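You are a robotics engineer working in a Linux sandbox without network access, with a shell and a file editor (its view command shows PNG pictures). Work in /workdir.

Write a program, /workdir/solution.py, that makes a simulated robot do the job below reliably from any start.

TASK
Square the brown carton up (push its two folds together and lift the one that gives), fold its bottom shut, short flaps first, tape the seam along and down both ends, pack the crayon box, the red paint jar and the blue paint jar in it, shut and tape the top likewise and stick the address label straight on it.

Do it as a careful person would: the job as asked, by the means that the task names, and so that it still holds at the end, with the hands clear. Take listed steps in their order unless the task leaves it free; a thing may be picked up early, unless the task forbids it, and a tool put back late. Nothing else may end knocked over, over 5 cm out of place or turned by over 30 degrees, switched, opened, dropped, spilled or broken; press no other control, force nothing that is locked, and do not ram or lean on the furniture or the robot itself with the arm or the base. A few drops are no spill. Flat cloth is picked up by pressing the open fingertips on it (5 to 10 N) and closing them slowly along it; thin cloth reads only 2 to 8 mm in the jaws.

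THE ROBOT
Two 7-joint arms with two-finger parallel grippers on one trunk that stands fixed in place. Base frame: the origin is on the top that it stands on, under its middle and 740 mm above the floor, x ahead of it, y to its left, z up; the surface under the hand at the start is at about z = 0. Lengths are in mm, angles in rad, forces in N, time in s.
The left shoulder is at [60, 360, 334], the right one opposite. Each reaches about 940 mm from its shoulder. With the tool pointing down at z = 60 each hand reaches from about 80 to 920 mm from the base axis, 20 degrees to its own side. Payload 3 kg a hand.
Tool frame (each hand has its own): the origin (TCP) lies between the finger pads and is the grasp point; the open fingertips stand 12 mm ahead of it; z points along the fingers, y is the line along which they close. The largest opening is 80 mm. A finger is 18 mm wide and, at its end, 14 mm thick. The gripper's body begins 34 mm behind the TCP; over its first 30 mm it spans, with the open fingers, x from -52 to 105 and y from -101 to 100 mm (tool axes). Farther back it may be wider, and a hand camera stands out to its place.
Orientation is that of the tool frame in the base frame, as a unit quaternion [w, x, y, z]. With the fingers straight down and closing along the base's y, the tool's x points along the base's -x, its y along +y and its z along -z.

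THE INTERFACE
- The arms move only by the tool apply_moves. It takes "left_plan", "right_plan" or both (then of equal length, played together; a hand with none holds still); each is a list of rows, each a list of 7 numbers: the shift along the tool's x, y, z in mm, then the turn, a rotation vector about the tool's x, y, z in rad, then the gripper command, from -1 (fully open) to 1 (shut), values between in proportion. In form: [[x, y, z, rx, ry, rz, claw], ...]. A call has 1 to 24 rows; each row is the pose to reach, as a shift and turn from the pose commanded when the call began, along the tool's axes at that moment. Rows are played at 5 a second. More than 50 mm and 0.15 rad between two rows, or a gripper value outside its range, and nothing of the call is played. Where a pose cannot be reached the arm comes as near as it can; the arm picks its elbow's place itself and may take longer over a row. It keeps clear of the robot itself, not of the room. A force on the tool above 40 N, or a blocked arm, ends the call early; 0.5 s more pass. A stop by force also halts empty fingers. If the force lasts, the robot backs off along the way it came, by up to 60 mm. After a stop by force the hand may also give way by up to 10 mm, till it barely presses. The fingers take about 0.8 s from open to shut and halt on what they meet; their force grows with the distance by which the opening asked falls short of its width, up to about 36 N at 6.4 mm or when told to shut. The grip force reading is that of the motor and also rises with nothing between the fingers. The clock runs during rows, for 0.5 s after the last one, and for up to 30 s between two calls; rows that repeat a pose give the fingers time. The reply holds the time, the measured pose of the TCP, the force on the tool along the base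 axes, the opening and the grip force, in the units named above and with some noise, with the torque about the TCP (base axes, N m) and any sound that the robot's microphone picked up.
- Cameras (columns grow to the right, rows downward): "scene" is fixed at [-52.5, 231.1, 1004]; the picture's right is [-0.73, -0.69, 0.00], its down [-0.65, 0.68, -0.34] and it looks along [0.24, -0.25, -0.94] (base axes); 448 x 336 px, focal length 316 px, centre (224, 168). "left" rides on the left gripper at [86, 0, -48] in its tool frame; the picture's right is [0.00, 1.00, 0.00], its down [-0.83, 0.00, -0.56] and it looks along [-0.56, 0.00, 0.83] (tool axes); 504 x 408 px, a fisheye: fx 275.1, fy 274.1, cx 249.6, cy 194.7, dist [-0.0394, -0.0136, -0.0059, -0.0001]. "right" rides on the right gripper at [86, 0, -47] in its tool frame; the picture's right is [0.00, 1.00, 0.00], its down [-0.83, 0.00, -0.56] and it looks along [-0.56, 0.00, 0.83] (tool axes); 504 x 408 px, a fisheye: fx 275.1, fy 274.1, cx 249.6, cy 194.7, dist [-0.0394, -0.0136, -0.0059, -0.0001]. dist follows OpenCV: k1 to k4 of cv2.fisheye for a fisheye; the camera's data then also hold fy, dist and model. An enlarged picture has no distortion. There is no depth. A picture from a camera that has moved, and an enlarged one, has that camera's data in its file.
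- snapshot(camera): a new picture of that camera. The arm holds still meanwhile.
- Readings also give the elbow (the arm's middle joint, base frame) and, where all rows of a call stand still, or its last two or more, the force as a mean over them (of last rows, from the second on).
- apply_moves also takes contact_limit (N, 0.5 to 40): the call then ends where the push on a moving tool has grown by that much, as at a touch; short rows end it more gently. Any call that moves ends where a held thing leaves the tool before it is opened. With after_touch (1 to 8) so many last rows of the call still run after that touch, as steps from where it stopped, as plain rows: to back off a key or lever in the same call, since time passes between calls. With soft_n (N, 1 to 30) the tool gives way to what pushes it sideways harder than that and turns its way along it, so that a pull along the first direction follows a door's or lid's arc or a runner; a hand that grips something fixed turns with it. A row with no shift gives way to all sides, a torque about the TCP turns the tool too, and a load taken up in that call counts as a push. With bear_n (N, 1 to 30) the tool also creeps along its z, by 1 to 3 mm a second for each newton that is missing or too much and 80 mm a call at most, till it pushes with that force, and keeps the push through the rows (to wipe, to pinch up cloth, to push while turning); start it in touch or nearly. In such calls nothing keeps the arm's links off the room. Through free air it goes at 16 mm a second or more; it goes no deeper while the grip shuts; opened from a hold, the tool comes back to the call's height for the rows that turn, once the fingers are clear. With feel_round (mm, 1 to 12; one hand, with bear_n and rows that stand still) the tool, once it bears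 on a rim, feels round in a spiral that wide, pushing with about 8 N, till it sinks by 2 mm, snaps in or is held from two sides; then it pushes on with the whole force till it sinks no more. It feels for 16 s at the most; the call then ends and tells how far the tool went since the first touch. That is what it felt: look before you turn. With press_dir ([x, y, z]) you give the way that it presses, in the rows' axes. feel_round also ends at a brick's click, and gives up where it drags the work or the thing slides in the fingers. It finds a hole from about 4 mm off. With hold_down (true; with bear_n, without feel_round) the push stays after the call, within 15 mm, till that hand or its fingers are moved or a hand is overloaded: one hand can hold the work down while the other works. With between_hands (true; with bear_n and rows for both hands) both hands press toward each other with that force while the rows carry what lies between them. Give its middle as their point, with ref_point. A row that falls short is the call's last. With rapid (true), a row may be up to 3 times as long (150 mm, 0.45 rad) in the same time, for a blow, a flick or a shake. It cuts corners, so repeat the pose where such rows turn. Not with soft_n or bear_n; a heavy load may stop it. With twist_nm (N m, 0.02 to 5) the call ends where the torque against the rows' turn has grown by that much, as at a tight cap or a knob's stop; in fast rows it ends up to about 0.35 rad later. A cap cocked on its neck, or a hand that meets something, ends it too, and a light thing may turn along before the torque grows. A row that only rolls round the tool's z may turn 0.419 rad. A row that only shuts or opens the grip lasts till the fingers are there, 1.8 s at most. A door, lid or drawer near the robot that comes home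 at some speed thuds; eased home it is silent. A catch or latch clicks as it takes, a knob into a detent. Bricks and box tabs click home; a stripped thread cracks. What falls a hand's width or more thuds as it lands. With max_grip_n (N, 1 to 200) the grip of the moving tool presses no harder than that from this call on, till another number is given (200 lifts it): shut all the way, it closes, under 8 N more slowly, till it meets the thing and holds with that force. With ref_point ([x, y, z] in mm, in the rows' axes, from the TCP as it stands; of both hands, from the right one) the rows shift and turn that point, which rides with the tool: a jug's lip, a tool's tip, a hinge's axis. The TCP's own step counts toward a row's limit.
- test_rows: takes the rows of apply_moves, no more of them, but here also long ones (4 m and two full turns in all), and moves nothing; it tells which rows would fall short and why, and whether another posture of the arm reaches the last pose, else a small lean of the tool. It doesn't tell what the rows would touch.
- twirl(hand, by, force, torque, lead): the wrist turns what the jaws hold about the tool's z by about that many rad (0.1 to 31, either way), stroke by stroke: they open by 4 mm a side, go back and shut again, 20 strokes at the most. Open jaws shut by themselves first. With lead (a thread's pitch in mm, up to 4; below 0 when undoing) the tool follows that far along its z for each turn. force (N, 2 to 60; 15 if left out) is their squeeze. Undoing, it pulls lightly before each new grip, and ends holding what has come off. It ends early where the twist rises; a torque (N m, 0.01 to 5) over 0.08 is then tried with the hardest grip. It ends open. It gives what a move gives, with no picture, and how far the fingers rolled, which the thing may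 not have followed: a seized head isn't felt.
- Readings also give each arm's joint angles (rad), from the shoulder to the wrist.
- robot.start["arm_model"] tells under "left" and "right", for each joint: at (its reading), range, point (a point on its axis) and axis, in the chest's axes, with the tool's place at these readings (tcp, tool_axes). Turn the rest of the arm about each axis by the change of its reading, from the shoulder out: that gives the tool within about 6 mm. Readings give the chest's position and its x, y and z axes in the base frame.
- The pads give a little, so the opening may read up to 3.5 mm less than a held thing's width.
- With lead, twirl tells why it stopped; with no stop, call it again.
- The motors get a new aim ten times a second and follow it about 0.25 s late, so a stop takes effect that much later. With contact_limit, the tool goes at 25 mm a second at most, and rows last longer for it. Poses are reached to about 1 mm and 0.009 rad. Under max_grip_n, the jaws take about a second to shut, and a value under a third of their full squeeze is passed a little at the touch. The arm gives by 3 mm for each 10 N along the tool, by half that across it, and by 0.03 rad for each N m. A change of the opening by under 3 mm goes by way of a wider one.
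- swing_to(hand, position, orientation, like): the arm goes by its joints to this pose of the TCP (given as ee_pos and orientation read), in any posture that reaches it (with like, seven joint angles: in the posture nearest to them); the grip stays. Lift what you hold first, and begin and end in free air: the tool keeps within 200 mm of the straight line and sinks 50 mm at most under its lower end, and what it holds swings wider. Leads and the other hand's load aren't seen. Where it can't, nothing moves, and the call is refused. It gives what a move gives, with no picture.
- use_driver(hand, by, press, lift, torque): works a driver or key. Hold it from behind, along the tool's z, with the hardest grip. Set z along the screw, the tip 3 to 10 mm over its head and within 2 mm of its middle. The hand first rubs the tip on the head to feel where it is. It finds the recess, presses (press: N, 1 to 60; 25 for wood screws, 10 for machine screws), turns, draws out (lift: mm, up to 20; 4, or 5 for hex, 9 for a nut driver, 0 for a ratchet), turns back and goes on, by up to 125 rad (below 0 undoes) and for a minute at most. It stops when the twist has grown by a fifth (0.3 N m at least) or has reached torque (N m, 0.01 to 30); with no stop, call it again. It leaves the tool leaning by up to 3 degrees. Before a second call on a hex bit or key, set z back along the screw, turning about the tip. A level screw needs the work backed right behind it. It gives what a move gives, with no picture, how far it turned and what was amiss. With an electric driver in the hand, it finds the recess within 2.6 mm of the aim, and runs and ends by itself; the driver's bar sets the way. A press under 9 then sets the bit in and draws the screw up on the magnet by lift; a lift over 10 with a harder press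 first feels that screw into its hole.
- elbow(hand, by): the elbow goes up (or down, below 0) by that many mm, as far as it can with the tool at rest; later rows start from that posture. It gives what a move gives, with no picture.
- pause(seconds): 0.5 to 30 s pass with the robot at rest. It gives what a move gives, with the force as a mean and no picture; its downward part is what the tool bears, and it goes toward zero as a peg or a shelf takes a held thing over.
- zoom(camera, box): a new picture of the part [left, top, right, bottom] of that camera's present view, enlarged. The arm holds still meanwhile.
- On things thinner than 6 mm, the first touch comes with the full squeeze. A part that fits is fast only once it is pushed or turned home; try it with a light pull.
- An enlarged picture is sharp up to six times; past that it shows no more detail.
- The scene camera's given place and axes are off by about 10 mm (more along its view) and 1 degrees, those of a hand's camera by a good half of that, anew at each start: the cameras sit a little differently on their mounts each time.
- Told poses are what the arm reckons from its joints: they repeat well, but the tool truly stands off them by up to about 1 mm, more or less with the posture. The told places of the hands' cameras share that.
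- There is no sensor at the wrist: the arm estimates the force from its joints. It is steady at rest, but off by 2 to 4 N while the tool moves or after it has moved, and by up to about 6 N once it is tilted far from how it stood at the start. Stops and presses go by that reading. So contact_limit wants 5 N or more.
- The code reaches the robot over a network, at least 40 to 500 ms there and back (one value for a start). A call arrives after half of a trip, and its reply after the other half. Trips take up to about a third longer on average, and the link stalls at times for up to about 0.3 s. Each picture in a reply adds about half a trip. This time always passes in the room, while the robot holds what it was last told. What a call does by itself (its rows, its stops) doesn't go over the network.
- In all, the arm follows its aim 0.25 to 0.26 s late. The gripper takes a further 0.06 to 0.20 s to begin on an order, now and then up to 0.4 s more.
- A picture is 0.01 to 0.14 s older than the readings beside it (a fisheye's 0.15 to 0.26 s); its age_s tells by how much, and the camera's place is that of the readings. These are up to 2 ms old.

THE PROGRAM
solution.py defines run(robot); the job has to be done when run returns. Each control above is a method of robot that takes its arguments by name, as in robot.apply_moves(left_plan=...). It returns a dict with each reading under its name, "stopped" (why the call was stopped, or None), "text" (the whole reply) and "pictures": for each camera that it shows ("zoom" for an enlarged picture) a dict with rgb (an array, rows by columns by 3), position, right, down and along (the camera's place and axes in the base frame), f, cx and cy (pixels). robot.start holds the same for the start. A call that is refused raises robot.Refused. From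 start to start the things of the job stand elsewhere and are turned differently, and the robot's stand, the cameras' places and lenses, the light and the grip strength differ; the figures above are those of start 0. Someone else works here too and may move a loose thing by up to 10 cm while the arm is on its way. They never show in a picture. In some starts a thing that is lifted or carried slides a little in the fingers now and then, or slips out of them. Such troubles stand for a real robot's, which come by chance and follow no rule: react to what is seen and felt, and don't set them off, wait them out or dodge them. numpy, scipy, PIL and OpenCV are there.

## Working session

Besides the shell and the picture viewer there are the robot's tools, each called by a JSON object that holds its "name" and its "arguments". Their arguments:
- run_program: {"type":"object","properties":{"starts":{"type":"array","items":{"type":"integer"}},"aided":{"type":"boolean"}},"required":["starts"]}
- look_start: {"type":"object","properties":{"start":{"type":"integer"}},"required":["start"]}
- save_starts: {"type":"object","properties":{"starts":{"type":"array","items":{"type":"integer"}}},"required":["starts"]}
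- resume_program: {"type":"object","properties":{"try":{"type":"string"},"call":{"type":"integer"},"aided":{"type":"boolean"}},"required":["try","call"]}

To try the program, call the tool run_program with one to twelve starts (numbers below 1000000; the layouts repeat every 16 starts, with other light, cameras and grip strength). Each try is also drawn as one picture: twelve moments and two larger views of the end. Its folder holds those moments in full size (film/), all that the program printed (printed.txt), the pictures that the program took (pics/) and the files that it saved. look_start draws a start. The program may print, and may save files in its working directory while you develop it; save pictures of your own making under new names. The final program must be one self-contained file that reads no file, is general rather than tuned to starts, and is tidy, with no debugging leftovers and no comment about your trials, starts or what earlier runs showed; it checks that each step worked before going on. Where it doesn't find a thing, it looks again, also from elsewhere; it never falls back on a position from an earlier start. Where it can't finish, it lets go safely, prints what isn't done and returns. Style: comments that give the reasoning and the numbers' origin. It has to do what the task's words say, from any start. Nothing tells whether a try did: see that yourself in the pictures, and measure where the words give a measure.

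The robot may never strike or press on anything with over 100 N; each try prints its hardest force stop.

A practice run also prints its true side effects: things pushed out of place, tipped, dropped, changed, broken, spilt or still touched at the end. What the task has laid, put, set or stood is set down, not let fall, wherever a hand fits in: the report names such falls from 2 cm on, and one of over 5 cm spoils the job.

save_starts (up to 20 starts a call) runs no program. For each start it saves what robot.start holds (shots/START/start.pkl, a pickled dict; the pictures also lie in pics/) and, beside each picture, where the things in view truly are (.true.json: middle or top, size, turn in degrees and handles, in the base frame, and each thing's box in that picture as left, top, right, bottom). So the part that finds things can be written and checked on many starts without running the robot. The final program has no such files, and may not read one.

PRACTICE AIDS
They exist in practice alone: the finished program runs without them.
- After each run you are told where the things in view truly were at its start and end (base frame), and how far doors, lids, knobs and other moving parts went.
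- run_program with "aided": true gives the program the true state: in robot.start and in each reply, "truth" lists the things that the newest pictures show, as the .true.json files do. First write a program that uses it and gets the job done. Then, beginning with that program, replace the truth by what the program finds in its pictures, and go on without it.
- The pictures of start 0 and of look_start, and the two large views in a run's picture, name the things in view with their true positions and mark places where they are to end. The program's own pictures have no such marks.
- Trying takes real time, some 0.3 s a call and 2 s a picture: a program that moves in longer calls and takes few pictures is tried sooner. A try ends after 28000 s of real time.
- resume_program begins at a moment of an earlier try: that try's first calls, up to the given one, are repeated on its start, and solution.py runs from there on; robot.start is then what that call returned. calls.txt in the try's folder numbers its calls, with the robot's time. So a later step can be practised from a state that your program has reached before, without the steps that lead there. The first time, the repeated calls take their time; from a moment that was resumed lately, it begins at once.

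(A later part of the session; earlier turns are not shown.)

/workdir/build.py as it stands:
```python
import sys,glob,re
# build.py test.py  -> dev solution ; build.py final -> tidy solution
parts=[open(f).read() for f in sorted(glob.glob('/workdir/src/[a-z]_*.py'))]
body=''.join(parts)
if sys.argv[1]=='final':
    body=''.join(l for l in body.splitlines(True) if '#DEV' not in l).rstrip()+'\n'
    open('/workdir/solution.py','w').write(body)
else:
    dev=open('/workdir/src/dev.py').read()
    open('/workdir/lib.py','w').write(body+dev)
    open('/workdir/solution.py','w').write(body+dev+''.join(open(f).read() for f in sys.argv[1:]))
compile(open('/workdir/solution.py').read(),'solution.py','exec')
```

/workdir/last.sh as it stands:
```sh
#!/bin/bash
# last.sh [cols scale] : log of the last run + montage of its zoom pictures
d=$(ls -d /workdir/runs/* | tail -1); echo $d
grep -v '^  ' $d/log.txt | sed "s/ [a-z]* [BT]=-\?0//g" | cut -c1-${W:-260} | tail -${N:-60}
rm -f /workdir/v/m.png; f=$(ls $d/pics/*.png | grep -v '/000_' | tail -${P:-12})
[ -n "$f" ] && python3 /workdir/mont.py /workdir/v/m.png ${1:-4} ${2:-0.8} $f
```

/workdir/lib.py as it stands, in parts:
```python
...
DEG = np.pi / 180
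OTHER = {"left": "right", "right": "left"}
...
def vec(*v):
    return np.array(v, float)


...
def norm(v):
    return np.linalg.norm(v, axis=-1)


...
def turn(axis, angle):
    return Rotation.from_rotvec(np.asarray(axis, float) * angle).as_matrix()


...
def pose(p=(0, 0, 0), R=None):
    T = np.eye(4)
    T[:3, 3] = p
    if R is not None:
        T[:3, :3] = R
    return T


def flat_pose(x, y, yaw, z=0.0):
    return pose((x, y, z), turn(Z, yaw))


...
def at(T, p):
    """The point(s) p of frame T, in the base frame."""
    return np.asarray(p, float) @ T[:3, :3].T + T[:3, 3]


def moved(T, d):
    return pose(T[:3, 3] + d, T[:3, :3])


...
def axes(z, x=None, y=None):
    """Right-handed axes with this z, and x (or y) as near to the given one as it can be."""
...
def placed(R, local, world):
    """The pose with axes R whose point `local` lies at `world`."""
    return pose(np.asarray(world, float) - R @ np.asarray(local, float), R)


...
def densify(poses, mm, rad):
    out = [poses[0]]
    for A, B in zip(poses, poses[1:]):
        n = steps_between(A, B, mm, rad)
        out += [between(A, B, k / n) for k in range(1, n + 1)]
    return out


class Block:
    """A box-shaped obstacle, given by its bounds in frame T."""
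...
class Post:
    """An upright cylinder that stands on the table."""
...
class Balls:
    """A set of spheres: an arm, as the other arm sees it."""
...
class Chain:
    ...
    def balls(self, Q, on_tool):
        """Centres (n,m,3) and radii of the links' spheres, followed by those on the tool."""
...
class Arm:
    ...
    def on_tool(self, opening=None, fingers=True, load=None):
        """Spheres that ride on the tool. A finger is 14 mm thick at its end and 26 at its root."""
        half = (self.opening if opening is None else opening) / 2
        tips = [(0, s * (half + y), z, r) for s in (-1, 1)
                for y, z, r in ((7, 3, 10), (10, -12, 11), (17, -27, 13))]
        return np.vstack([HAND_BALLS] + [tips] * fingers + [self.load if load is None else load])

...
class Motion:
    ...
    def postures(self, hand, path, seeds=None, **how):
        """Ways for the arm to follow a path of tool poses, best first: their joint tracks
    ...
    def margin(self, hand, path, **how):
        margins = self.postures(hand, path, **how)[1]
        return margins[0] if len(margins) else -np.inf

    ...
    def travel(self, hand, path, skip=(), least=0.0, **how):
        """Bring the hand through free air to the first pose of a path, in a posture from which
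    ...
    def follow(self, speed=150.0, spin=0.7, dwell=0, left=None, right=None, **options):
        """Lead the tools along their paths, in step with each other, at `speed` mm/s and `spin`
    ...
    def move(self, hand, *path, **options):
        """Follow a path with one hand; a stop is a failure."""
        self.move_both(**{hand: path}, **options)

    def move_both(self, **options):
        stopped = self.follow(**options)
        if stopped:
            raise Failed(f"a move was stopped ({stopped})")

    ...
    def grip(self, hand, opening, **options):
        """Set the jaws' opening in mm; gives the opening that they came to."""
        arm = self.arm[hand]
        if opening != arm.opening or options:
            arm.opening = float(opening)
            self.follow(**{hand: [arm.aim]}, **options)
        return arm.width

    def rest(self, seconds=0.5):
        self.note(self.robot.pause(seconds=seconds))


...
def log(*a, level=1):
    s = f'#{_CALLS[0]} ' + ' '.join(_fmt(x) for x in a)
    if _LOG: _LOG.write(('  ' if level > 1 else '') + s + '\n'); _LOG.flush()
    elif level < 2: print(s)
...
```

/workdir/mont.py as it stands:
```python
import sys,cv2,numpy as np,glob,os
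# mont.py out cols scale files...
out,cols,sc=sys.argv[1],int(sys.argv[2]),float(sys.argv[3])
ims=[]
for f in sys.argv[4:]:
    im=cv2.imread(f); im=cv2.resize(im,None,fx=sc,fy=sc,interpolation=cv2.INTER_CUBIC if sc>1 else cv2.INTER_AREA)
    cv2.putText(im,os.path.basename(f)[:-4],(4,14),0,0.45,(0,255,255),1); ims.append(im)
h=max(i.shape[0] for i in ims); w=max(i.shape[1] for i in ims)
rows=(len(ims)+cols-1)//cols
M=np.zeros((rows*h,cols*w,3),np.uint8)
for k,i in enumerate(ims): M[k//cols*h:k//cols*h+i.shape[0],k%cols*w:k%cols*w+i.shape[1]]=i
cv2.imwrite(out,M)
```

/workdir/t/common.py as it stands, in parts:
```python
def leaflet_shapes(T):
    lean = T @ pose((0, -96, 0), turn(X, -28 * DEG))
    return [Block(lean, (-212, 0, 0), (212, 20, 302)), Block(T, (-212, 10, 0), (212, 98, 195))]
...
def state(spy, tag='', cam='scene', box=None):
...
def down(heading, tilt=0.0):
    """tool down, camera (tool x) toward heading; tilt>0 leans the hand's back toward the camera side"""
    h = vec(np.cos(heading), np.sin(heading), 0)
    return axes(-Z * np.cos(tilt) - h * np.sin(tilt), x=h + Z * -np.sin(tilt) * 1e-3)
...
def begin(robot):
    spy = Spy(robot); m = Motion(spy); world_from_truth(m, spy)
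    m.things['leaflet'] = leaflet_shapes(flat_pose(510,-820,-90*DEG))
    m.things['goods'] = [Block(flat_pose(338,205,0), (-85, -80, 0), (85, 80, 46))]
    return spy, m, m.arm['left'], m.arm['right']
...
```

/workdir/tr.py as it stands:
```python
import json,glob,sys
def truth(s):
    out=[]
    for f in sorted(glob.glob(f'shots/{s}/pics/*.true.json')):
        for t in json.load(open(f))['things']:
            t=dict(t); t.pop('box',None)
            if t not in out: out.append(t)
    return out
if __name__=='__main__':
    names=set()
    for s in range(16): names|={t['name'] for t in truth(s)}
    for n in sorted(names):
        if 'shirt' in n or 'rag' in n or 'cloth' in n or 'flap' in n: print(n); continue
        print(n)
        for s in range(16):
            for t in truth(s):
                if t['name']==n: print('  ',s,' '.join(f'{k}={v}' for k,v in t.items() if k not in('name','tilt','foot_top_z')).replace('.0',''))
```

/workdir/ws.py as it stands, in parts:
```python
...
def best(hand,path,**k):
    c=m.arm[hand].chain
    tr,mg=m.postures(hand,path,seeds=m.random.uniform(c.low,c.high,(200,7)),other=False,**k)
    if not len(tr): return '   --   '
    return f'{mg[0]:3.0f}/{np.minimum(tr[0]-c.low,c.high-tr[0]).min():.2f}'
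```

View /workdir/v/m.png

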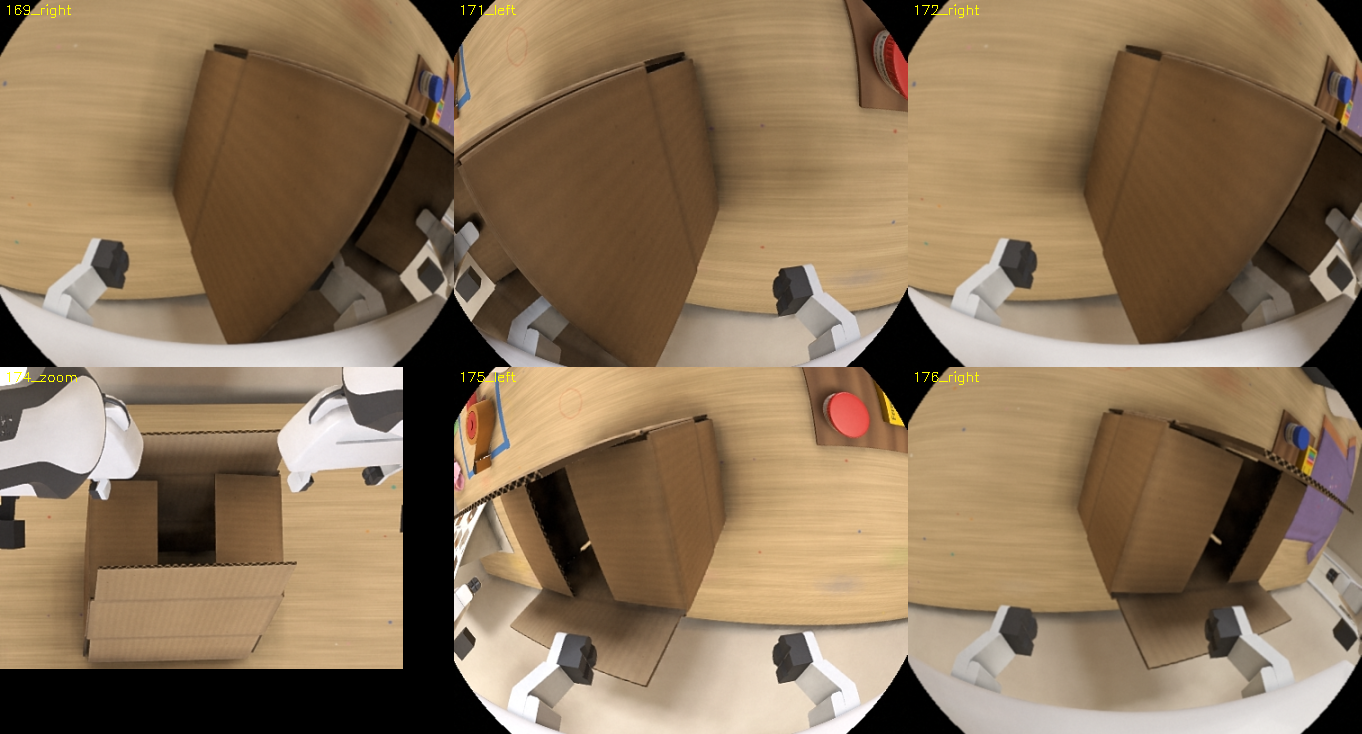

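```bash
cd /workdir
cat > t/e11.py <<'EOF'
def run(robot):
    spy,m,L,R=begin(robot)
    C=flat_pose(454,-97.5,91*DEG)
    m.things['carton']=[Block(C,(-104,-76,0),(104,76,238))]
    def P(h,d,z,t,off=0):
        S=C@pose(R=turn(Z,-np.pi/2 if h=='left' else np.pi/2))
        return S@placed(down(0,t*DEG),(-9,0,12.4),(70-d,off,167+z))
    def arc(h,f):
        r=np.interp(f,[0,50,90],[56,52,36]); t=np.interp(f,[0,60],[15,25])
        return P(h,r*np.sin(f*DEG)-4*np.cos(f*DEG),r*np.cos(f*DEG)+4*np.sin(f*DEG)+np.interp(f,[65,90],[0,7.5]),t)
    for h in OTHER:
        m.grip(h,80)
        m.travel(h,[P(h,-35,70,15)]+[arc(h,f) for f in (0,40,90)],skip=('carton',))
    m.move_both(**{h:[P(h,-20,56,15)] for h in OTHER}); f0=L.force,R.force; a0=-10
    for a1 in (8,16,25,35,50,70,88,94,100):
        st=m.follow(**{h:[arc(h,f) for f in np.linspace(a0,a1,4)[1:]] for h in OTHER},speed=30); a0=a1
        log(a1,st,L.force-f0[0],R.force-f0[1]); state(spy,cam='left')
        if st or norm(L.force-f0[0])>20: break
    state(spy,box=box); state(spy,cam='right')
    m.follow(**{h:[arc(h,f) for f in np.linspace(a0,10,6)[1:]]+[P(h,-35,80,15)] for h in OTHER},speed=50)
    state(spy,box=box)
EOF
python3 build.py t/common.py t/e11.py && python3 mock.py 14 026 | tail -1; tail -2 runs/026_start14/calls.txt | cut -c1-200
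```

```text
mock ok 22.000000000000004 s 29 calls
140 183.2 s snapshot
141 183.5 s snapshot
```

{"name": "resume_program", "arguments": {"try": "026_start14", "call": 141, "aided": true}}

```text
start 14: the program ran to its end; ended at 217 s after 31 calls; force stops 0; side effects: none; picture: runs/027_start14/film.png
truly, at the start (base frame, mm): crayon box middle [337.0, 247.0, 17.0], turned -176.0 degrees; brown carton inside top [68.0, -165.0, 74.0], turned -90.0 degrees; paint jar middle [384.0, 161.0, 26.0], turned -179.0 degrees; paint jar middle [294.0, 159.0, 26.0], turned -179.0 degrees; address label middle [22.0, 165.0, 75.0], turned -90.0 degrees; carton leaflet middle [510.0, -165.0, 133.0], turned -90.0 degrees; goods board middle [338.0, 205.0, 3.0], turned -179.0 degrees; purple painting shirt middle [370.0, 541.0, 6.0], its own corners (two of the hem, then the upper outer ends) [[203.0, 310.0, 8.0], [536.0, 310.0, 3.0], [622.0, 655.0, 3.0], [118.0, 655.0, 8.0]], the middle of its top edge [370.0, 744.0, 6.0], 100% lying open; orange painting shirt middle [330.0, 541.0, 2.0], its own corners (two of the hem, then the upper outer ends) [[163.0, 310.0, 2.0], [497.0, 310.0, 2.0], [582.0, 656.0, 2.0], [78.0, 656.0, 3.0]], the middle of its top edge [330.0, 744.0, 2.0], 100% lying open
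truly, at the end (base frame, mm): brown carton middle [381.0, -96.0, 119.0], turned -89.0 degrees; crayon box middle [337.0, 247.0, 17.0], turned -176.0 degrees; paint jar middle [384.0, 161.0, 26.0], turned -179.0 degrees; paint jar middle [294.0, 159.0, 26.0], turned -179.0 degrees; address label middle [22.0, 165.0, 75.0], turned -90.0 degrees; brown carton front bottom flap middle [407.0, -95.0, 192.0], turned to 46.1 degrees (shut 90.0, open 0.0); brown carton back bottom flap middle [500.0, -99.0, 193.0], turned to 44.7 degrees (shut 90.0, open 0.0); brown carton back wall middle [525.0, -98.0, 119.0], turned to 92.1 degrees (shut 90.0, open 0.0); brown carton left bottom flap middle [451.0, -31.0, 164.0], turned to 88.3 degrees (shut 90.0, open 0.0); brown carton right bottom flap middle [456.0, -163.0, 164.0], turned to 88.2 degrees (shut 90.0, open 0.0); brown carton left wall middle [451.0, 5.0, 119.0], turned to 87.9 degrees (shut 90.0, open 0.0); brown carton front top flap middle [382.0, -96.0, 35.0], turned to 1.1 degrees (shut 90.0, open 0.0); brown carton back top flap middle [525.0, -98.0, 35.0], turned to 0.0 degrees (shut 90.0, open 0.0); brown carton right top flap middle [455.0, -199.0, 39.0], turned to 0.0 degrees (shut 90.0, open 0.0); brown carton left top flap middle [451.0, 5.0, 39.0], turned to 0.3 degrees (shut 90.0, open 0.0); goods board middle [338.0, 205.0, 3.0], turned -179.0 degrees
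truly, parts that move: brown carton left bottom flap turns from 90 (shut) to 0 (open) degrees: 56.5 at the start, 56.5 to 155.8 on the way, 88.3 at the end; brown carton right bottom flap turns from 90 (shut) to 0 (open) degrees: 57.8 at the start, 57.8 to 153.6 on the way, 88.2 at the end; brown carton left wall turns from 90 (shut) to 0 (open) degrees: 88.6 at the start, 87.2 to 88.6 on the way, 87.9 at the end; brown carton right wall turns from 90 (shut) to 0 (open) degrees: 88.6 at the start, 87.2 to 88.6 on the way, 87.9 at the end; brown carton front bottom flap turns from 90 (shut) to 0 (open) degrees: 0.1 at the start, 0.1 to 88.7 on the way, 46.1 at the end; brown carton back bottom flap turns from 90 (shut) to 0 (open) degrees: 0 at the start, 0 to 87.3 on the way, 44.7 at the end; brown carton left top flap turns from 90 (shut) to 0 (open) degrees: 0.3 at the start, 0.3 to 0.3 on the way, 0.3 at the end; brown carton right top flap turns from 90 (shut) to 0 (open) degrees: 0 at the start, 0 to 0 on the way, 0 at the end
```

```bash
cd /workdir && P=6 ./last.sh 3 0.9
```

```text
/workdir/runs/027_start14
#10 8 None [3.80 1.10 0.30] [-2.40 -0.80 1.60]
#11 STATE  back B=6 back wall=93 brown carton [382.0, -96.0, 119.0] yaw -89.0 tilt 90; front B=7 left B=88 left wall=87 right B=87 right wall=87
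#12 16 None [5.50 1.10 0.00] [-3.70 -0.10 0.30]
#13 STATE  back B=13 back wall=93 brown carton [383.0, -96.0, 119.0] yaw -89.0 tilt 90; front B=14 left B=88 left wall=87 right B=87 right wall=87
#14 25 None [6.60 1.10 1.70] [-5.70 -0.40 1.50]
#15 STATE  back B=22 back wall=92 brown carton [383.0, -96.0, 119.0] yaw -89.0 tilt 90; front B=22 left B=88 left wall=88 right B=88 right wall=88
#16 35 None [5.00 2.00 4.50] [-4.10 -3.10 6.40]
#17 STATE  back B=30 back wall=93 brown carton [383.0, -96.0, 119.0] yaw -89.0 tilt 90; front B=32 left B=88 left wall=88 right B=88 right wall=88
#18 50 None [2.50 -0.20 6.40] [-0.20 -1.60 7.40]
#19 STATE  back B=45 back wall=93 brown carton [382.0, -96.0, 119.0] yaw -89.0 tilt 90; front B=47 left B=88 left wall=87 right B=88 right wall=87
#20 70 None [-1.10 0.30 7.80] [3.20 -0.30 9.20]
#21 STATE  back B=62 back wall=93 brown carton [382.0, -96.0, 119.0] yaw -89.0 tilt 90; front B=62 left B=89 left wall=87 right B=89 right wall=87
#22 88 None [-4.40 0.60 13.9] [6.50 0.40 14.4]
#23 STATE  back B=66 back wall=93 brown carton [382.0, -96.0, 119.0] yaw -89.0 tilt 90; front B=72 front T=1 left B=89 left wall=87 right B=89 right wall=87
#24 94 None [-5.20 0.90 14.2] [6.90 0.20 14.3]
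#25 STATE  back B=75 back wall=93 brown carton [382.0, -96.0, 119.0] yaw -89.0 tilt 90; front B=79 front T=1 left B=89 left wall=87 right B=89 right wall=87
#26 100 None [-7.50 -0.20 11.1] [10.2 0.30 11.3]
#27 STATE  back B=87 back wall=93 brown carton [382.0, -96.0, 119.0] yaw -89.0 tilt 90; front B=88 front T=1 left B=90 left wall=87 right B=90 right wall=87
#28 STATE  back B=87 back wall=93 brown carton [382.0, -96.0, 119.0] yaw -89.0 tilt 90; front B=89 front T=1 left B=90 left wall=87 right B=90 right wall=87
#29 STATE  back B=87 back wall=93 brown carton [382.0, -96.0, 119.0] yaw -89.0 tilt 90; front B=89 front T=1 left B=90 left wall=87 right B=90 right wall=87
#31 STATE  back B=45 back wall=92 brown carton [381.0, -96.0, 119.0] yaw -89.0 tilt 90; front B=46 front T=1 left B=88 left wall=88 right B=88
```

View /workdir/v/m.png

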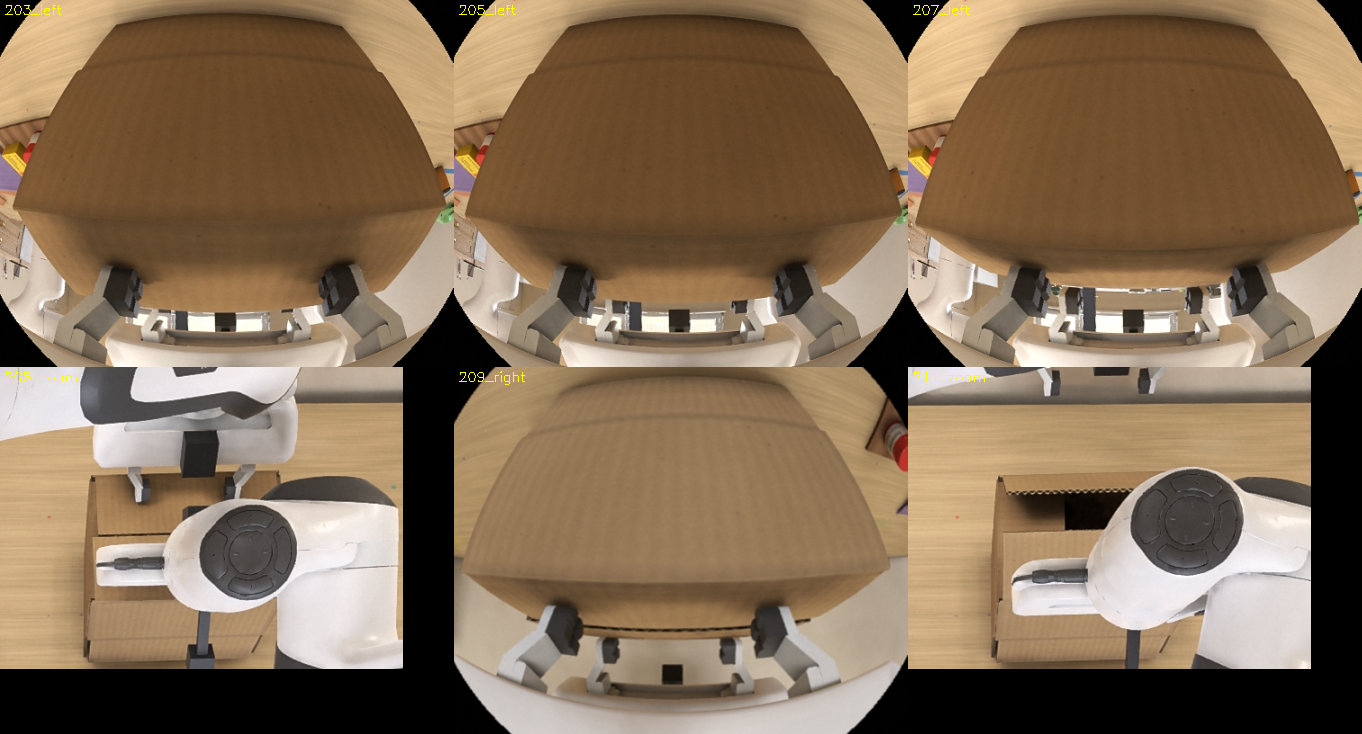

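```bash
cd /workdir; cat s1.py ws.py vw.py; cat t/e4.py t/e5.py t/e7.py t/e9.py; grep -h "tape" runs/021_start14/log.txt | head -3; grep -h -o '"name": "tape gun[^}]*}' -r shots/14 | head -2; python3 - <<'EOF'
from tr import truth
for s in range(16):
    print(s,[(t['name'][:5],t['centre'][:2],t['yaw']) for t in truth(s) if t['name'] in('goods board','carton leaflet','address label') or 'tape' in t['name']])
EOF
```

```text
from ws import *
import sys
m.things['leaflet'] = leaflet_shapes(flat_pose(510,-820,-90*DEG)); del m.things['gun']
def grasp(side,tilt,x=-45): return pose((x,-19,30), turn(Y,-tilt*DEG)@axes(-Z,x=X*side))
def gunpose(C,s,z,pitch):
    h=vec(np.cos(pitch*DEG),0,np.sin(pitch*DEG))
    return C@placed(axes(Y,x=-h),(141.5,-50.5,28),(s,0,z))
P1=((-140,-50,115),(-116,-50,115),(-116,12,105),(-80,12,90),(10,12,90)); P2=((10,12,55),(116,12,45),(116,-60,35),(116,-60,60))
def swept(tr):
    P,r=m.arm['right'].chain.balls(tr[::2],m.arm['right'].on_tool(opening=18)); return Balls(P.reshape(-1,3),np.tile(r,len(P)))
def ev(C,g):
    p1=[gunpose(C,*a)@g for a in P1]; p2=[gunpose(C,*a)@g for a in P2]
    tr,mg=m.postures('right',p1+p2,other=False,opening=18)
    if not len(tr) or mg[0]<12: return None
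    n1=len(densify(p1,30,.15)); n2=len(densify(p2,30,.15)); out=[mg[0]]
    for part,s,tilts in ((tr[0][:n1],85,(15,35)),(tr[0][-n2:],-85,(0,-20))):
        ob=swept(part); b=-99
        for t in tilts:
            for side in (1,-1):
                T=C@placed(turn(Y,t*DEG)@axes(-Z,x=X*side),(0,0,14),(s,0,0))
                b=max(b,m.margin('left',[T],other=False,extra=[ob],opening=40))
        out.append(b)
    return np.round(out).astype(int)
for xy in eval(sys.argv[1]):
  for head in (60,90,120,150,180,210,240,270,300):
    for side,t in ((1,15),(-1,15),(-1,30),(1,50),(-1,50)):
        a=ev(flat_pose(*xy,head*DEG,171),grasp(side,t))
        if a is None or a.min()<-15: continue
        b=ev(flat_pose(*xy,head*DEG,104),grasp(side,t))
        if b is not None and b.min()>-15: print(xy,head,side,t,a,b,flush=True)
from mock import *
import lib; lib.log=lambda *a,**k:None
exec(open('t/common.py').read())
mk=Mock(14); spy=Spy(mk); m=Motion(spy); world_from_truth(m,spy); del m.things['goods']
def best(hand,path,**k):
    c=m.arm[hand].chain
    tr,mg=m.postures(hand,path,seeds=m.random.uniform(c.low,c.high,(200,7)),other=False,**k)
    if not len(tr): return '   --   '
    return f'{mg[0]:3.0f}/{np.minimum(tr[0]-c.low,c.high-tr[0]).min():.2f}'
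from lib import *
import json,glob,time
def load(f,fix=np.eye(4)):
    d=json.load(open(f[:-4]+'.json')); d['rgb']=cv2.imread(f)[:,:,::-1]; return View(d,fix)
def ortho(v,T,x0,x1,y0,y1,s,step=10):
    xs=np.arange(x0,x1,1/s); ys=np.arange(y1,y0,-1/s)
    im=v.colour(grid(T,xs,ys)).clip(0,255).astype(np.uint8)[:,:,::-1].copy(); o=im.copy()
    if step:
        for x in range(int(np.ceil(x0/step))*step,int(x1),step):
            u=int(round((x-x0)*s)); cv2.line(o,(u,0),(u,9999),(0,255,0),1)
        for y in range(int(np.ceil(y0/step))*step,int(y1),step):
            u=int(round((y1-y)*s)); cv2.line(o,(0,u),(9999,u),(0,255,0),1)
        im=cv2.addWeighted(im,.75,o,.25,0)
        for x in range(int(np.ceil(x0/step))*step,int(x1),step): cv2.putText(im,str(x),(int((x-x0)*s)+1,10),0,.35,(255,255,255))
        for y in range(int(np.ceil(y0/step))*step,int(y1),step): cv2.putText(im,str(y),(0,int((y1-y)*s)-1),0,.35,(255,255,255))
    return im
def sheet(ims,cols,f='v/m.png'):
    h=max(i.shape[0] for i in ims); w=max(i.shape[1] for i in ims); rows=-(-len(ims)//cols)
    o=np.zeros((rows*h,cols*w,3),np.uint8)
    for k,i in enumerate(ims): o[k//cols*h:k//cols*h+i.shape[0],k%cols*w:k%cols*w+i.shape[1]]=i if i.ndim==3 else i[...,None]
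    cv2.imwrite(f,o)
box=[215,5,375,125]
def run(robot):
    spy = Spy(robot); m = Motion(spy); world_from_truth(m, spy)
    L, R = m.arm['left'], m.arm['right']
    m.move_both(left=[moved(L.aim, Z*80)], right=[moved(R.aim, Z*80)])
    move_leaflet(m, flat_pose(510,-165,-90*DEG), flat_pose(510,-820,-90*DEG))
    F = flat_pose(111, -165, -90*DEG); G = flat_pose(480, -135, -90*DEG)
    drag(m,'left',F,G,pose((-40,45,0),down(90*DEG)),10)
    m.shift('left', Y*130)
    state(spy, 'dragged', box=box)
    if not MOCK: t = spy.truth["brown carton"]; G = flat_pose(*t['centre'][:2], t['yaw']*DEG)
    m.grip('left', 50); m.grip('right', 50)
    def lp(x, h, tilt): return G @ placed(down(np.pi, tilt*DEG), (-9,0,12.4), (x,0,h+18*np.sin(tilt*DEG)))
    def rp(x, h, tilt): return G @ placed(down(np.pi, -tilt*DEG), (9,0,12.4), (x,0,h))
    m.travel('left', [lp(-110,40,7), lp(-110,2,7), lp(-100,6,30)], fingers=False, least=-5)
    m.travel('right', [rp(250,60,10), rp(250,9,10), rp(220,60,0), rp(110,140,0)], fingers=False)
    m.move_both(left=[lp(-108,8,7)], right=[rp(248,10,10)], speed=80)
    m.move_both(left=[lp(-108,0.8,7),lp(-100,0.8,7)], right=[rp(248,6,10),rp(240,6,10)], speed=30)
    f0=L.force[1]-R.force[1]
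    def rep(tag): log(tag,'F',(L.force[1]-R.force[1]-f0)/2, L.force,R.force, at(inv(G)@L.T,(-9,0,12.4)), at(inv(G)@R.T,(9,0,12.4)))
    rep('touch')
    def at_angle(a,c):
        r=a*DEG; s=np.clip((a-45)/35,0,1)
        return lp(-100-4*np.sin(r)+c, 0.8+6*s, 7+23*s), rp(100+140*np.cos(r)+3*np.sin(r)-c, 4+140*np.sin(r)-3*np.cos(r), 10-10*min(a/40,1))
    a0,c0=2,0
    for a1,c1 in ((2,2),(7,2),(7,8),(12,8),(20,7),(40,5),(60,4),(80,4)):
        ps=[at_angle(a,c) for a,c in zip(np.linspace(a0,a1,4)[1:],np.linspace(c0,c1,4)[1:])]; a0,c0=a1,c1
        st=m.follow(left=[p[0] for p in ps], right=[p[1] for p in ps], speed=50); rep((a1,c1,st))
        if c1>2: state(spy, a1, box=box)
    for a1 in (72,64,56,45):
        st=m.follow(right=[at_angle(a1,0)[1]], speed=50); rep((a1,st))
        state(spy, a1, box=box)
    m.rest(10); state(spy,'later',box=box)
def run(robot):
    spy,m,L,R=begin(robot)
    G = flat_pose(478, -135, -91*DEG)
    def lp(x, h, tilt): return G @ placed(down(np.pi, tilt*DEG), (-9,0,12.4), (x,0,h+18*np.sin(tilt*DEG)))
    def rp(x, h, tilt): return G @ placed(down(np.pi, -tilt*DEG), (9,0,12.4), (x,0,h))
    L.aim=lp(-100,.8,7)
    f0=L.force[1]-R.force[1]
    def rep(tag): log(tag,'F',(L.force[1]-R.force[1]-f0)/2, L.force[2],R.force[2], at(inv(G)@L.T,(-9,0,12.4))[::2], at(inv(G)@R.T,(9,0,12.4))[::2])
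    def at_angle(a,c):
        r=a*DEG; s=np.clip((a-45)/35,0,1); u=np.clip((a-8)/20,0,1)
        return lp(-100-4*np.sin(r)+c, 0.6+6*s, 10+20*s), rp(100+140*np.cos(r)+3*np.sin(r)-c, 4+140*np.sin(r)-4*u, 18-23*np.clip((a-8)/40,0,1))
    a0,c0=2,0
    for a1,c1 in ((2,0),(2,12),(8,12),(14,10),(20,8),(40,6),(60,5),(80,5)):
        ps=[at_angle(a,c) for a,c in zip(np.linspace(a0,a1,4)[1:],np.linspace(c0,c1,4)[1:])]; a0,c0=a1,c1
        st=m.follow(left=[p[0] for p in ps], right=[p[1] for p in ps], speed=50); rep((a1,c1,st))
        if a1>2: state(spy, a1, box=box)
        if st: return
    for a1 in (72,64,56,45):
        st=m.follow(right=[at_angle(a1,0)[1]], speed=50); rep((a1,st))
        state(spy, a1, box=box)
    m.rest(10); state(spy,'later',box=box)
def run(robot):
    spy,m,L,R=begin(robot)
    G = flat_pose(478, -135, -91*DEG)
    def lp(x, h, tilt): return G @ placed(down(np.pi, tilt*DEG), (-9,0,12.4), (x,0,h))
    def rp(x, h, tilt): return G @ placed(down(np.pi, -tilt*DEG), (9,0,12.4), (x,0,h))
    def rep(tag): log(tag,'F',(L.force-R.force)[1:]/2, at(inv(G)@L.T,(-9,0,12.4))[::2], at(inv(G)@R.T,(9,0,12.4))[::2])
    def at_angle(a,c):
        psi=np.interp(a,[0,40,80,150],[0,40,72,72]); phi=a-psi
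        A=vec(100,4)+200*vec(-np.cos(phi*DEG),np.sin(phi*DEG)); B=vec(100,4)+140*vec(np.cos(psi*DEG),np.sin(psi*DEG))
        d=unit(B-A)*c
        return lp(*(A+d+(-3,-1)), np.interp(a,[40,80],[10,24])), rp(*(B-d+(3,-4)), np.interp(a,[40,80,140],[0,0,48]))
    a0,c0=40,6
    for a1,c1 in ((60,3),(80,2),(110,2),(120,2),(130,2),(140,2),(120,0),(100,-1),(90,-2),(80,-2)):
        ps=[at_angle(a,c) for a,c in zip(np.linspace(a0,a1,6)[1:],np.linspace(c0,c1,6)[1:])]; a0,c0=a1,c1
        st=m.follow(left=[p[0] for p in ps], right=[p[1] for p in ps], speed=50); rep((a1,c1,st))
        state(spy, a1, box=box)
        if st: return
    m.move_both(right=[moved(R.aim,vec(0,-80,0))], left=[moved(L.aim,vec(0,5,-15))], speed=40)
    state(spy,'released',box=box)
def run(robot):
    spy,m,L,R=begin(robot)
    m.move_both(left=[moved(L.aim,vec(0,40,20))],right=[moved(R.aim,vec(0,-20,20))])
    G = flat_pose(477,-138,-91*DEG); th=76*DEG
    m.things['carton']=[Block(G,(-104,-119,0),(138,119,146))]
    c=at(G,(70*np.cos(th),0,4+70*np.sin(th))); a=-G[:3,0]; n=G[:3,:3]@vec(-np.sin(th),0,np.cos(th))
    roll(m,spy,c,a,n,vec(460,-100,120),1*DEG,1)
0 [('addre', [39.0, 128.0], -76.0), ('carto', [514.0, -173.0], -93.0), ('goods', [392.0, 188.0], -43.0)]
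1 [('addre', [8.0, 148.0], -77.0), ('carto', [526.0, -138.0], -97.0), ('red t', [165.0, -541.0], 13.0)]
2 [('addre', [6.0, 157.0], -106.0), ('carto', [516.0, -170.0], -86.0), ('goods', [283.0, 171.0], -114.0)]
3 [('addre', [8.0, 129.0], -68.0), ('carto', [497.0, -146.0], -82.0), ('goods', [377.0, 194.0], 168.0)]
4 [('addre', [22.0, 165.0], -90.0), ('carto', [510.0, -165.0], -90.0), ('goods', [322.0, 214.0], 176.0)]
5 [('addre', [22.0, 165.0], -90.0), ('carto', [510.0, -165.0], -90.0), ('goods', [262.0, 95.0], -40.0), ('red t', [170.0, -515.0], 10.0)]
6 [('addre', [22.0, 165.0], -90.0), ('carto', [510.0, -165.0], -90.0), ('goods', [280.0, 192.0], 100.0)]
7 [('addre', [27.0, 177.0], -113.0), ('carto', [492.0, -173.0], -92.0), ('goods', [335.0, 184.0], 18.0)]
8 [('addre', [22.0, 165.0], -90.0), ('carto', [510.0, -165.0], -90.0), ('goods', [221.0, 111.0], 85.0), ('red t', [170.0, -515.0], 10.0)]
9 [('addre', [22.0, 148.0], -81.0), ('carto', [512.0, -188.0], -96.0)]
10 [('addre', [7.0, 149.0], -105.0), ('carto', [514.0, -176.0], -97.0), ('red t', [172.0, -545.0], 16.0)]
11 [('addre', [-2.0, 175.0], -91.0), ('carto', [506.0, -164.0], -82.0), ('goods', [369.0, 184.0], 9.0)]
12 [('addre', [22.0, 165.0], -90.0), ('carto', [510.0, -165.0], -90.0), ('red t', [170.0, -515.0], 10.0), ('goods', [310.0, 25.0], 1.0)]
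13 [('addre', [41.0, 169.0], -84.0), ('carto', [499.0, -191.0], -95.0), ('goods', [306.0, 135.0], 178.0)]
14 [('addre', [22.0, 165.0], -90.0), ('carto', [510.0, -165.0], -90.0), ('goods', [338.0, 205.0], -179.0)]
15 [('addre', [22.0, 165.0], -90.0), ('carto', [510.0, -165.0], -90.0), ('red t', [170.0, -515.0], 10.0), ('goods', [223.0, 68.0], 92.0)]
```

```bash
cd /workdir && cat >> t/common.py <<'EOF'
def gun_shapes(G):
    return [Post(at(G,(37,8,0)),54,55), Block(G,(-154,-28,14),(-25,-10,44)), Block(G,(60,-63,0),(154,0,52))]
def grasp(side,tilt,x=-42,z=31): return pose((x,-19,z), turn(Y,-tilt*DEG)@axes(-Z,x=X*side))
def gunpose(C,s,z,gamma):
    return C@placed(axes(Y,x=vec(np.cos(gamma*DEG),0,-np.sin(gamma*DEG))),(141.5,-50.5,28),(s,0,z))
EOF
cat > s1.py <<'EOF'
from ws import *
import sys
m.things['leaflet'] = leaflet_shapes(flat_pose(510,-820,-90*DEG)); del m.things['gun']
if sys.argv[1]=='pick':
  for side in (1,-1):
    for t in (-25,-15,-8,0,8,15,22,30):
        g=grasp(side,t); o=[]
        for G in (flat_pose(170,-515,10*DEG),flat_pose(172,-545,16*DEG),flat_pose(380,-500,10*DEG)):
            o.append(best('right',[moved(G@g,Z*60),G@g],extra=gun_shapes(G),fingers=False))
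        print(side,t,o)
  exit()
P1=((-140,-50,40),(-116,-50,40),(-116,12,60),(-70,12,85)); P2=((-70,12,85),(116,12,100),(116,0,150),(116,-60,155),(125,-60,110))
def swept(tr):
    P,r=m.arm['right'].chain.balls(tr[::2],m.arm['right'].on_tool(opening=18)); return Balls(P.reshape(-1,3),np.tile(r,len(P)))
def ev(C,g):
    p1=[gunpose(C,*a)@g for a in P1]; p2=[gunpose(C,*a)@g for a in P2]
    tr,mg=m.postures('right',p1+p2,other=False,opening=18)
    if not len(tr) or mg[0]<15: return None
    n1=len(densify(p1,30,.15)); n2=len(densify(p2,30,.15)); out=[mg[0]]
    ob=swept(tr[0][:n1])
    out.append(max(m.margin('left',[C@placed(turn(Y,15*DEG)@axes(-Z,x=X*side),(0,0,14),(50,0,0))],other=False,extra=[ob],opening=40) for side in (1,-1)))
    ob=swept(tr[0][-n2:])
    out.append(m.margin('left',[C@placed(down(-np.pi/2,35*DEG),(0,0,14),(0,-58,0))],other=False,extra=[ob],opening=60))
    return np.round(out).astype(int)
for xy in eval(sys.argv[1]):
  for head in (90,120,150,180,210,240,270):
    for side,t in ((1,25),(1,10),(-1,8)):
        a=ev(flat_pose(*xy,head*DEG,171),grasp(side,t))
        if a is None or a.min()<-15: continue
        b=ev(flat_pose(*xy,head*DEG,104),grasp(side,t))
        if b is not None and b.min()>-15: print(xy,head,side,t,a,b,flush=True)
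EOF
python3 build.py t/common.py t/e11.py; python3 s1.py pick; (python3 s1.py "[(455,-100),(500,-30)]" > /tmp/o1 &  python3 s1.py "[(480,-180),(400,-180)]" >/tmp/o2; wait); cat /tmp/o1 /tmp/o2
```

```text
1 -25 ['-33/0.06', '-33/0.06', '-33/0.29']
1 -15 ['-16/0.18', '-16/0.15', '-16/0.34']
1 -8 [' -4/0.05', ' -4/0.00', ' -4/0.29']
1 0 ['   --   ', '  4/0.04', '  9/0.21']
1 8 ['  0/0.00', ' 19/0.23', ' 19/0.20']
1 15 [' 12/0.12', ' 16/0.19', ' 16/0.28']
1 22 [' 10/0.18', ' 10/0.14', ' 10/0.18']
1 30 ['  2/0.15', '  0/0.00', '  2/0.17']
-1 -25 [' -4/0.08', ' -4/0.06', ' -4/0.33']
-1 -15 ['  0/0.04', '  5/0.05', '  5/0.23']
-1 -8 ['  0/0.00', ' 11/0.13', ' 11/0.16']
-1 0 ['   --   ', ' 15/0.15', ' 17/0.20']
-1 8 ['  7/0.09', '  7/0.09', '  7/0.08']
-1 15 [' -5/0.00', ' -5/0.18', ' -5/0.15']
-1 22 ['-17/0.17', '-17/0.06', '-17/0.18']
-1 30 ['-28/0.01', '-28/0.11', '-28/0.17']
(500, -30) 120 1 25 [17 71 -5] [20 62 -5]
```

```bash
cd /workdir && cat > s2.py <<'EOF'
from ws import *
import sys
m.things['leaflet'] = leaflet_shapes(flat_pose(510,-820,-90*DEG)); del m.things['gun']
P=((-140,-50,50),(-116,-50,50),(-116,12,60),(-70,12,85),(116,12,100),(116,0,145),(116,-60,150),(125,-60,110))
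if sys.argv[1]=='0': c=m.arm['right'].chain; print(c.low,c.high)
for xy in eval(sys.argv[2]):
  for side,t in ((1,25),(1,5),(-1,5)):
    o=[]
    for head in range(0,360,30):
        v=[m.margin('right',[gunpose(flat_pose(*xy,head*DEG,z),*a)@grasp(side,t) for a in P],other=False,opening=18) for z in (171,104)]
        o.append('/'.join(f'{x:3.0f}' if x>-99 else '  -' for x in v))
    print(xy,f'{side:2d} {t:2d}',' '.join(o),flush=True)
EOF
(python3 s2.py 0 "[(455,-100),(500,-30),(350,-100),(560,-150)]" > /tmp/o1 &  python3 s2.py 1 "[(480,-200),(400,-200),(480,-350),(300,-60)]" >/tmp/o2; wait); cat /tmp/o1 /tmp/o2
```

```text
[-2.86 -1.73 -2.86  0.1  -2.86 -0.58 -3.65] [2.86 1.73 2.86 3.04 2.86 3.12 2.08]
(455, -100)  1 25   -/  -   -/  -   -/  -   -/  -  23/ 22 -44/  -   -/  -   -/  -   -/  -   -/  -   -/  -   -/  -
(455, -100)  1  5   -/  -   -/  -   -/  -   -/  -   -/  -   -/  -   -/  -   -/  -   -/  -   -/  -   -/  -   -/  -
(455, -100) -1  5   -/  - -23/-23   -/  -   -/  -   -/  -   -/  -   -/  -   -/  -   -/  -   -/  -   -/  -   -/  -
(500, -30)  1 25   -/  -   -/  -   -/  -   0/  -   9/ 16 -89/  -   -/  -   -/  -   -/  -   -/  -   -/  -   -/  -
(500, -30)  1  5   -/  -   -/  -   -/  -   -/  -   -/  -   -/  -   -/  -   -/  -   -/  -   -/  -   -/  -   -/  -
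(500, -30) -1  5   -/  -   -/  -   -/  0   -/-23   -/  -   -/  -   -/  -   -/  -   -/  -   -/  -   -/  -   -/  -
(350, -100)  1 25   -/  -   -/  -   -/  -   -/  - -20/  - -35/  -   -/  -   -/  - -45/-45  42/ 31   -/-45   -/  -
(350, -100)  1  5   -/  -   -/  -   -/  -   -/  -   -/  -   -/  -   -/  -   -/  - -38/-38  17/ 31 -29/  -   -/  -
(350, -100) -1  5 -10/-22 -34/-41   -/  -   -/  -   -/  -   -/  -   -/  -   -/  - -38/-38  49/ 51 -29/-29 -40/-40
(560, -150)  1 25   -/  -   -/  -   -/  -   0/  - -71/-45   -/  -   -/  -   -/  -   -/  -   -/  -   -/  -   -/  -
(560, -150)  1  5   -/  -   -/  -   -/  -   -/  -   -/  -   -/  -   -/  -   -/  -   -/  -   -/  -   -/  -   -/  -
(560, -150) -1  5   -/  -   -/  -   -/  -   -/  -   -/  -   -/  -   -/  -   -/  -   -/  -   -/  -   -/  -   -/  -
(480, -200)  1 25   -/  -   -/  -   -/  -  13/  4   6/-47   -/  -   -/  -   -/  -   -/  -   -/  -   -/  -   -/  -
(480, -200)  1  5   -/  -   -/  -   -/  -   -/  -   -/  -   -/  -   -/  -   -/  -   -/  -   -/  -   -/  -   -/  -
(480, -200) -1  5   -/  -   -/-48   -/  -   -/  -   -/  -   -/  -   -/  -   -/  -   -/  -   -/  -   -/  -   -/  -
(400, -200)  1 25   -/  -   -/  -   -/  -   -/  - -25/  -   -/  -   -/  -   -/  - -95/-95  19/-14 -95/  -   -/  -
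(400, -200)  1  5   -/  -   -/  -   -/  -   -/  -   -/  -   -/  -   -/  -   -/  - -88/-88  27/ 20 -79/  -   -/  -
(400, -200) -1  5 -37/-37   -/-44   -/  -   -/  -   -/  -   -/  -   -/  -   -/  - -88/-88  27/ 27 -79/-79 -90/-90
(480, -350)  1 25   -/  -   -/  -   -/  -   5/  9   -/  -   -/  -   -/  -   -/  -   -/  - -40/  -   -/  -   -/  -
(480, -350)  1  5   -/  -   -/  -   -/  -   -/  -   -/  -   -/  -   -/  -   -/  -   -/  -   -/  -   -/  -   -/  -
(480, -350) -1  5   -/  -   -/  -   -/  -   -/  -   -/  -   -/  -   -/  -   -/  -   -/  - -53/-62   -/  -   -/  -
(300, -60)  1 25   -/  -   -/  -   -/  -   -/  -   -/  - -48/  -   -/  -   -/  -   1/  -  31/ 32   5/  5   -/-41
(300, -60)  1  5   -/  -   -/  -   -/  -   -/  -   -/  -   -/  -   -/  -   -/  -  12/  3  36/ 16  21/ 21   -/  -
(300, -60) -1  5 -39/-40 -56/-60   -/  -   -/  -   -/  -   -/  -   -/  -   -/  -  12/ 12  50/ 55  21/ 21  10/ 10
```

```bash
cd /workdir && cat > s2.py <<'EOF'
from ws import *
import sys
m.things['leaflet'] = leaflet_shapes(flat_pose(510,-820,-90*DEG)); del m.things['gun']
P1=((-140,-50,50),(-116,-50,50),(-116,12,60),(-70,12,85)); P2=((-70,12,85),(116,12,100),(116,0,145),(116,-60,150),(125,-60,110))
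def swept(tr):
    P,r=m.arm['right'].chain.balls(tr[::2],m.arm['right'].on_tool(opening=18)); return Balls(P.reshape(-1,3),np.tile(r,len(P)))
def ev(C,g):
    p1=[gunpose(C,*a)@g for a in P1]; p2=[gunpose(C,*a)@g for a in P2]
    tr,mg=m.postures('right',p1+p2,other=False,opening=18)
    if not len(tr): return None
    n1=len(densify(p1,30,.15)); n2=len(densify(p2,30,.15)); out=[mg[0]]
    ob=swept(tr[0][:n1])
    out.append(m.margin('left',[C@placed(down(-55*DEG,25*DEG),(0,0,14),(40,0,0))],other=False,extra=[ob],opening=70))
    ob=swept(tr[0][-n2:])
    out.append(m.margin('left',[C@placed(down(-np.pi/2,30*DEG),(0,0,14),(0,-58,0))],other=False,extra=[ob],opening=60))
    return np.round(out).astype(int)
for xy in eval(sys.argv[1]):
  for head in (255,270,285):
    print(xy,head,*[(side,t,*[str(ev(flat_pose(*xy,head*DEG,z),grasp(side,t))) for z in (171,104)]) for side,t in ((1,18),)],flush=True)
EOF
(python3 s2.py "[(350,-100),(350,-180),(300,-100),(300,-170)]" > /tmp/o1 &  python3 s2.py "[(390,-100),(390,-180),(370,-230),(370,-30)]" >/tmp/o2; wait); cat /tmp/o1 /tmp/o2
```

```text
(350, -100) 255 (1, 18, '[ 10 -29  28]', '[ 10 -13  47]')
(350, -100) 270 (1, 18, '[ 14 -53  56]', '[ 33 -49  50]')
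(350, -100) 285 (1, 18, '[ 12 -70  36]', '[ 12 -53  38]')
(350, -180) 255 (1, 18, '[10 -1 49]', '[10  3 62]')
(350, -180) 270 (1, 18, '[ 18 -45  10]', '[ 16 -15  30]')
(350, -180) 285 (1, 18, '[ 12 -43  10]', '[ 12 -13  -6]')
(300, -100) 255 (1, 18, '[40 41 30]', '[ 15 -59  40]')
(300, -100) 270 (1, 18, '[50 -8 46]', '[26  3 39]')
(300, -100) 285 (1, 18, '[ 18 -49  25]', 'None')
(300, -170) 255 (1, 18, '[40  4 44]', '[ 17 -34  33]')
(300, -170) 270 (1, 18, '[ 45 -37  25]', '[ 35 -12  26]')
(300, -170) 285 (1, 18, '[ 23 -43  -8]', '[ 26 -24 -23]')
(390, -100) 255 (1, 18, 'None', 'None')
(390, -100) 270 (1, 18, 'None', 'None')
(390, -100) 285 (1, 18, 'None', 'None')
(390, -180) 255 (1, 18, '[-30 -32  47]', '[-30 -22  42]')
(390, -180) 270 (1, 18, '[  4 -63  43]', '[ 10 -31  47]')
(390, -180) 285 (1, 18, '[-28 -57  29]', '[-28 -36  17]')
(370, -230) 255 (1, 18, '[-10 -30  21]', '[-41 -17  45]')
(370, -230) 270 (1, 18, '[  4 -47  17]', '[-31  -5   2]')
(370, -230) 285 (1, 18, '[ -8 -20  -5]', 'None')
(370, -30) 255 (1, 18, 'None', 'None')
(370, -30) 270 (1, 18, 'None', 'None')
(370, -30) 285 (1, 18, 'None', 'None')
```

```bash
cd /workdir && cat >> t/common.py <<'EOF'
def carry(m,A,B,z):
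    def P(C,h,g,up=0): return C@pose(R=turn(Z,0 if h=='left' else np.pi))@placed(down(0,35*DEG),(-9,0,12.4),(104+g,0,z+up))
    way=densify([A,B],50,.1)
    for h in OTHER:
        m.grip(h,60); m.travel(h,[P(A,h,40),P(A,h,0)]+[P(C,h,0,6) for C in way]+[P(B,h,40)],skip=('carton',))
    m.move_both(**{h:[P(A,h,10)] for h in OTHER}); m.move_both(**{h:[P(A,h,-4)] for h in OTHER},speed=25)
    m.move_both(**{h:[P(C,h,-4,6) for C in way]+[P(B,h,-4)] for h in OTHER},speed=80,spin=.4)
    m.move_both(**{h:[P(B,h,4),P(B,h,40)] for h in OTHER},speed=60)
def hold_path(C,s,tilt,side=1,r=60):
    out=[]
    for f in (30,45,55,65,75,85,90):
        d=r*np.sin(f*DEG)-4*np.cos(f*DEG); z=r*np.cos(f*DEG)+4*np.sin(f*DEG)-4
        out.append((C@placed(turn(Y,tilt*DEG)@axes(-Z,x=X*side),(9*side*np.sign(tilt),0,12.4),(s,0,z)),min(80,2*(70-d))))
    out[0]=(out[1][0],80)
    return [(moved(out[0][0],Z*45),80)]+out
EOF
cat > t/e14.py <<'EOF'
def run(robot):
    spy,m,L,R=begin(robot)
    A=flat_pose(453,-97,91*DEG); B=flat_pose(465,-100,115*DEG)
    m.things['carton']=[Block(A,(-104,-76,0),(104,76,222))]
    carry(m,A,B,135)
    m.things['carton']=[Block(B,(-104,-76,0),(104,76,222))]
    G=flat_pose(170,-515,10*DEG); g=grasp(1,22)
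    m.things['gun']=gun_shapes(G); m.grip('right',50)
    m.travel('right',[moved(G@g,Z*60),G@g],skip=('gun',))
    state(spy,cam='right')
    m.move('right',G@g,speed=50); state(spy,cam='right'); f0,m0=R.force,R.moment
    log('width',m.grip('right',0)); state(spy,cam='right')
    m.move('right',moved(G@g,Z*80),speed=50); m.rest(1); log(R.force-f0,R.moment-m0); state(spy,cam='right')
    m.rest(10); state(spy,cam='right'); state(spy,box=box)
EOF
python3 build.py t/common.py t/e14.py && python3 mock.py 14 027 | tail -3
```

```text
#27 STATE  
#28 STATE  
mock ok 38.599999999999994 s 29 calls
```

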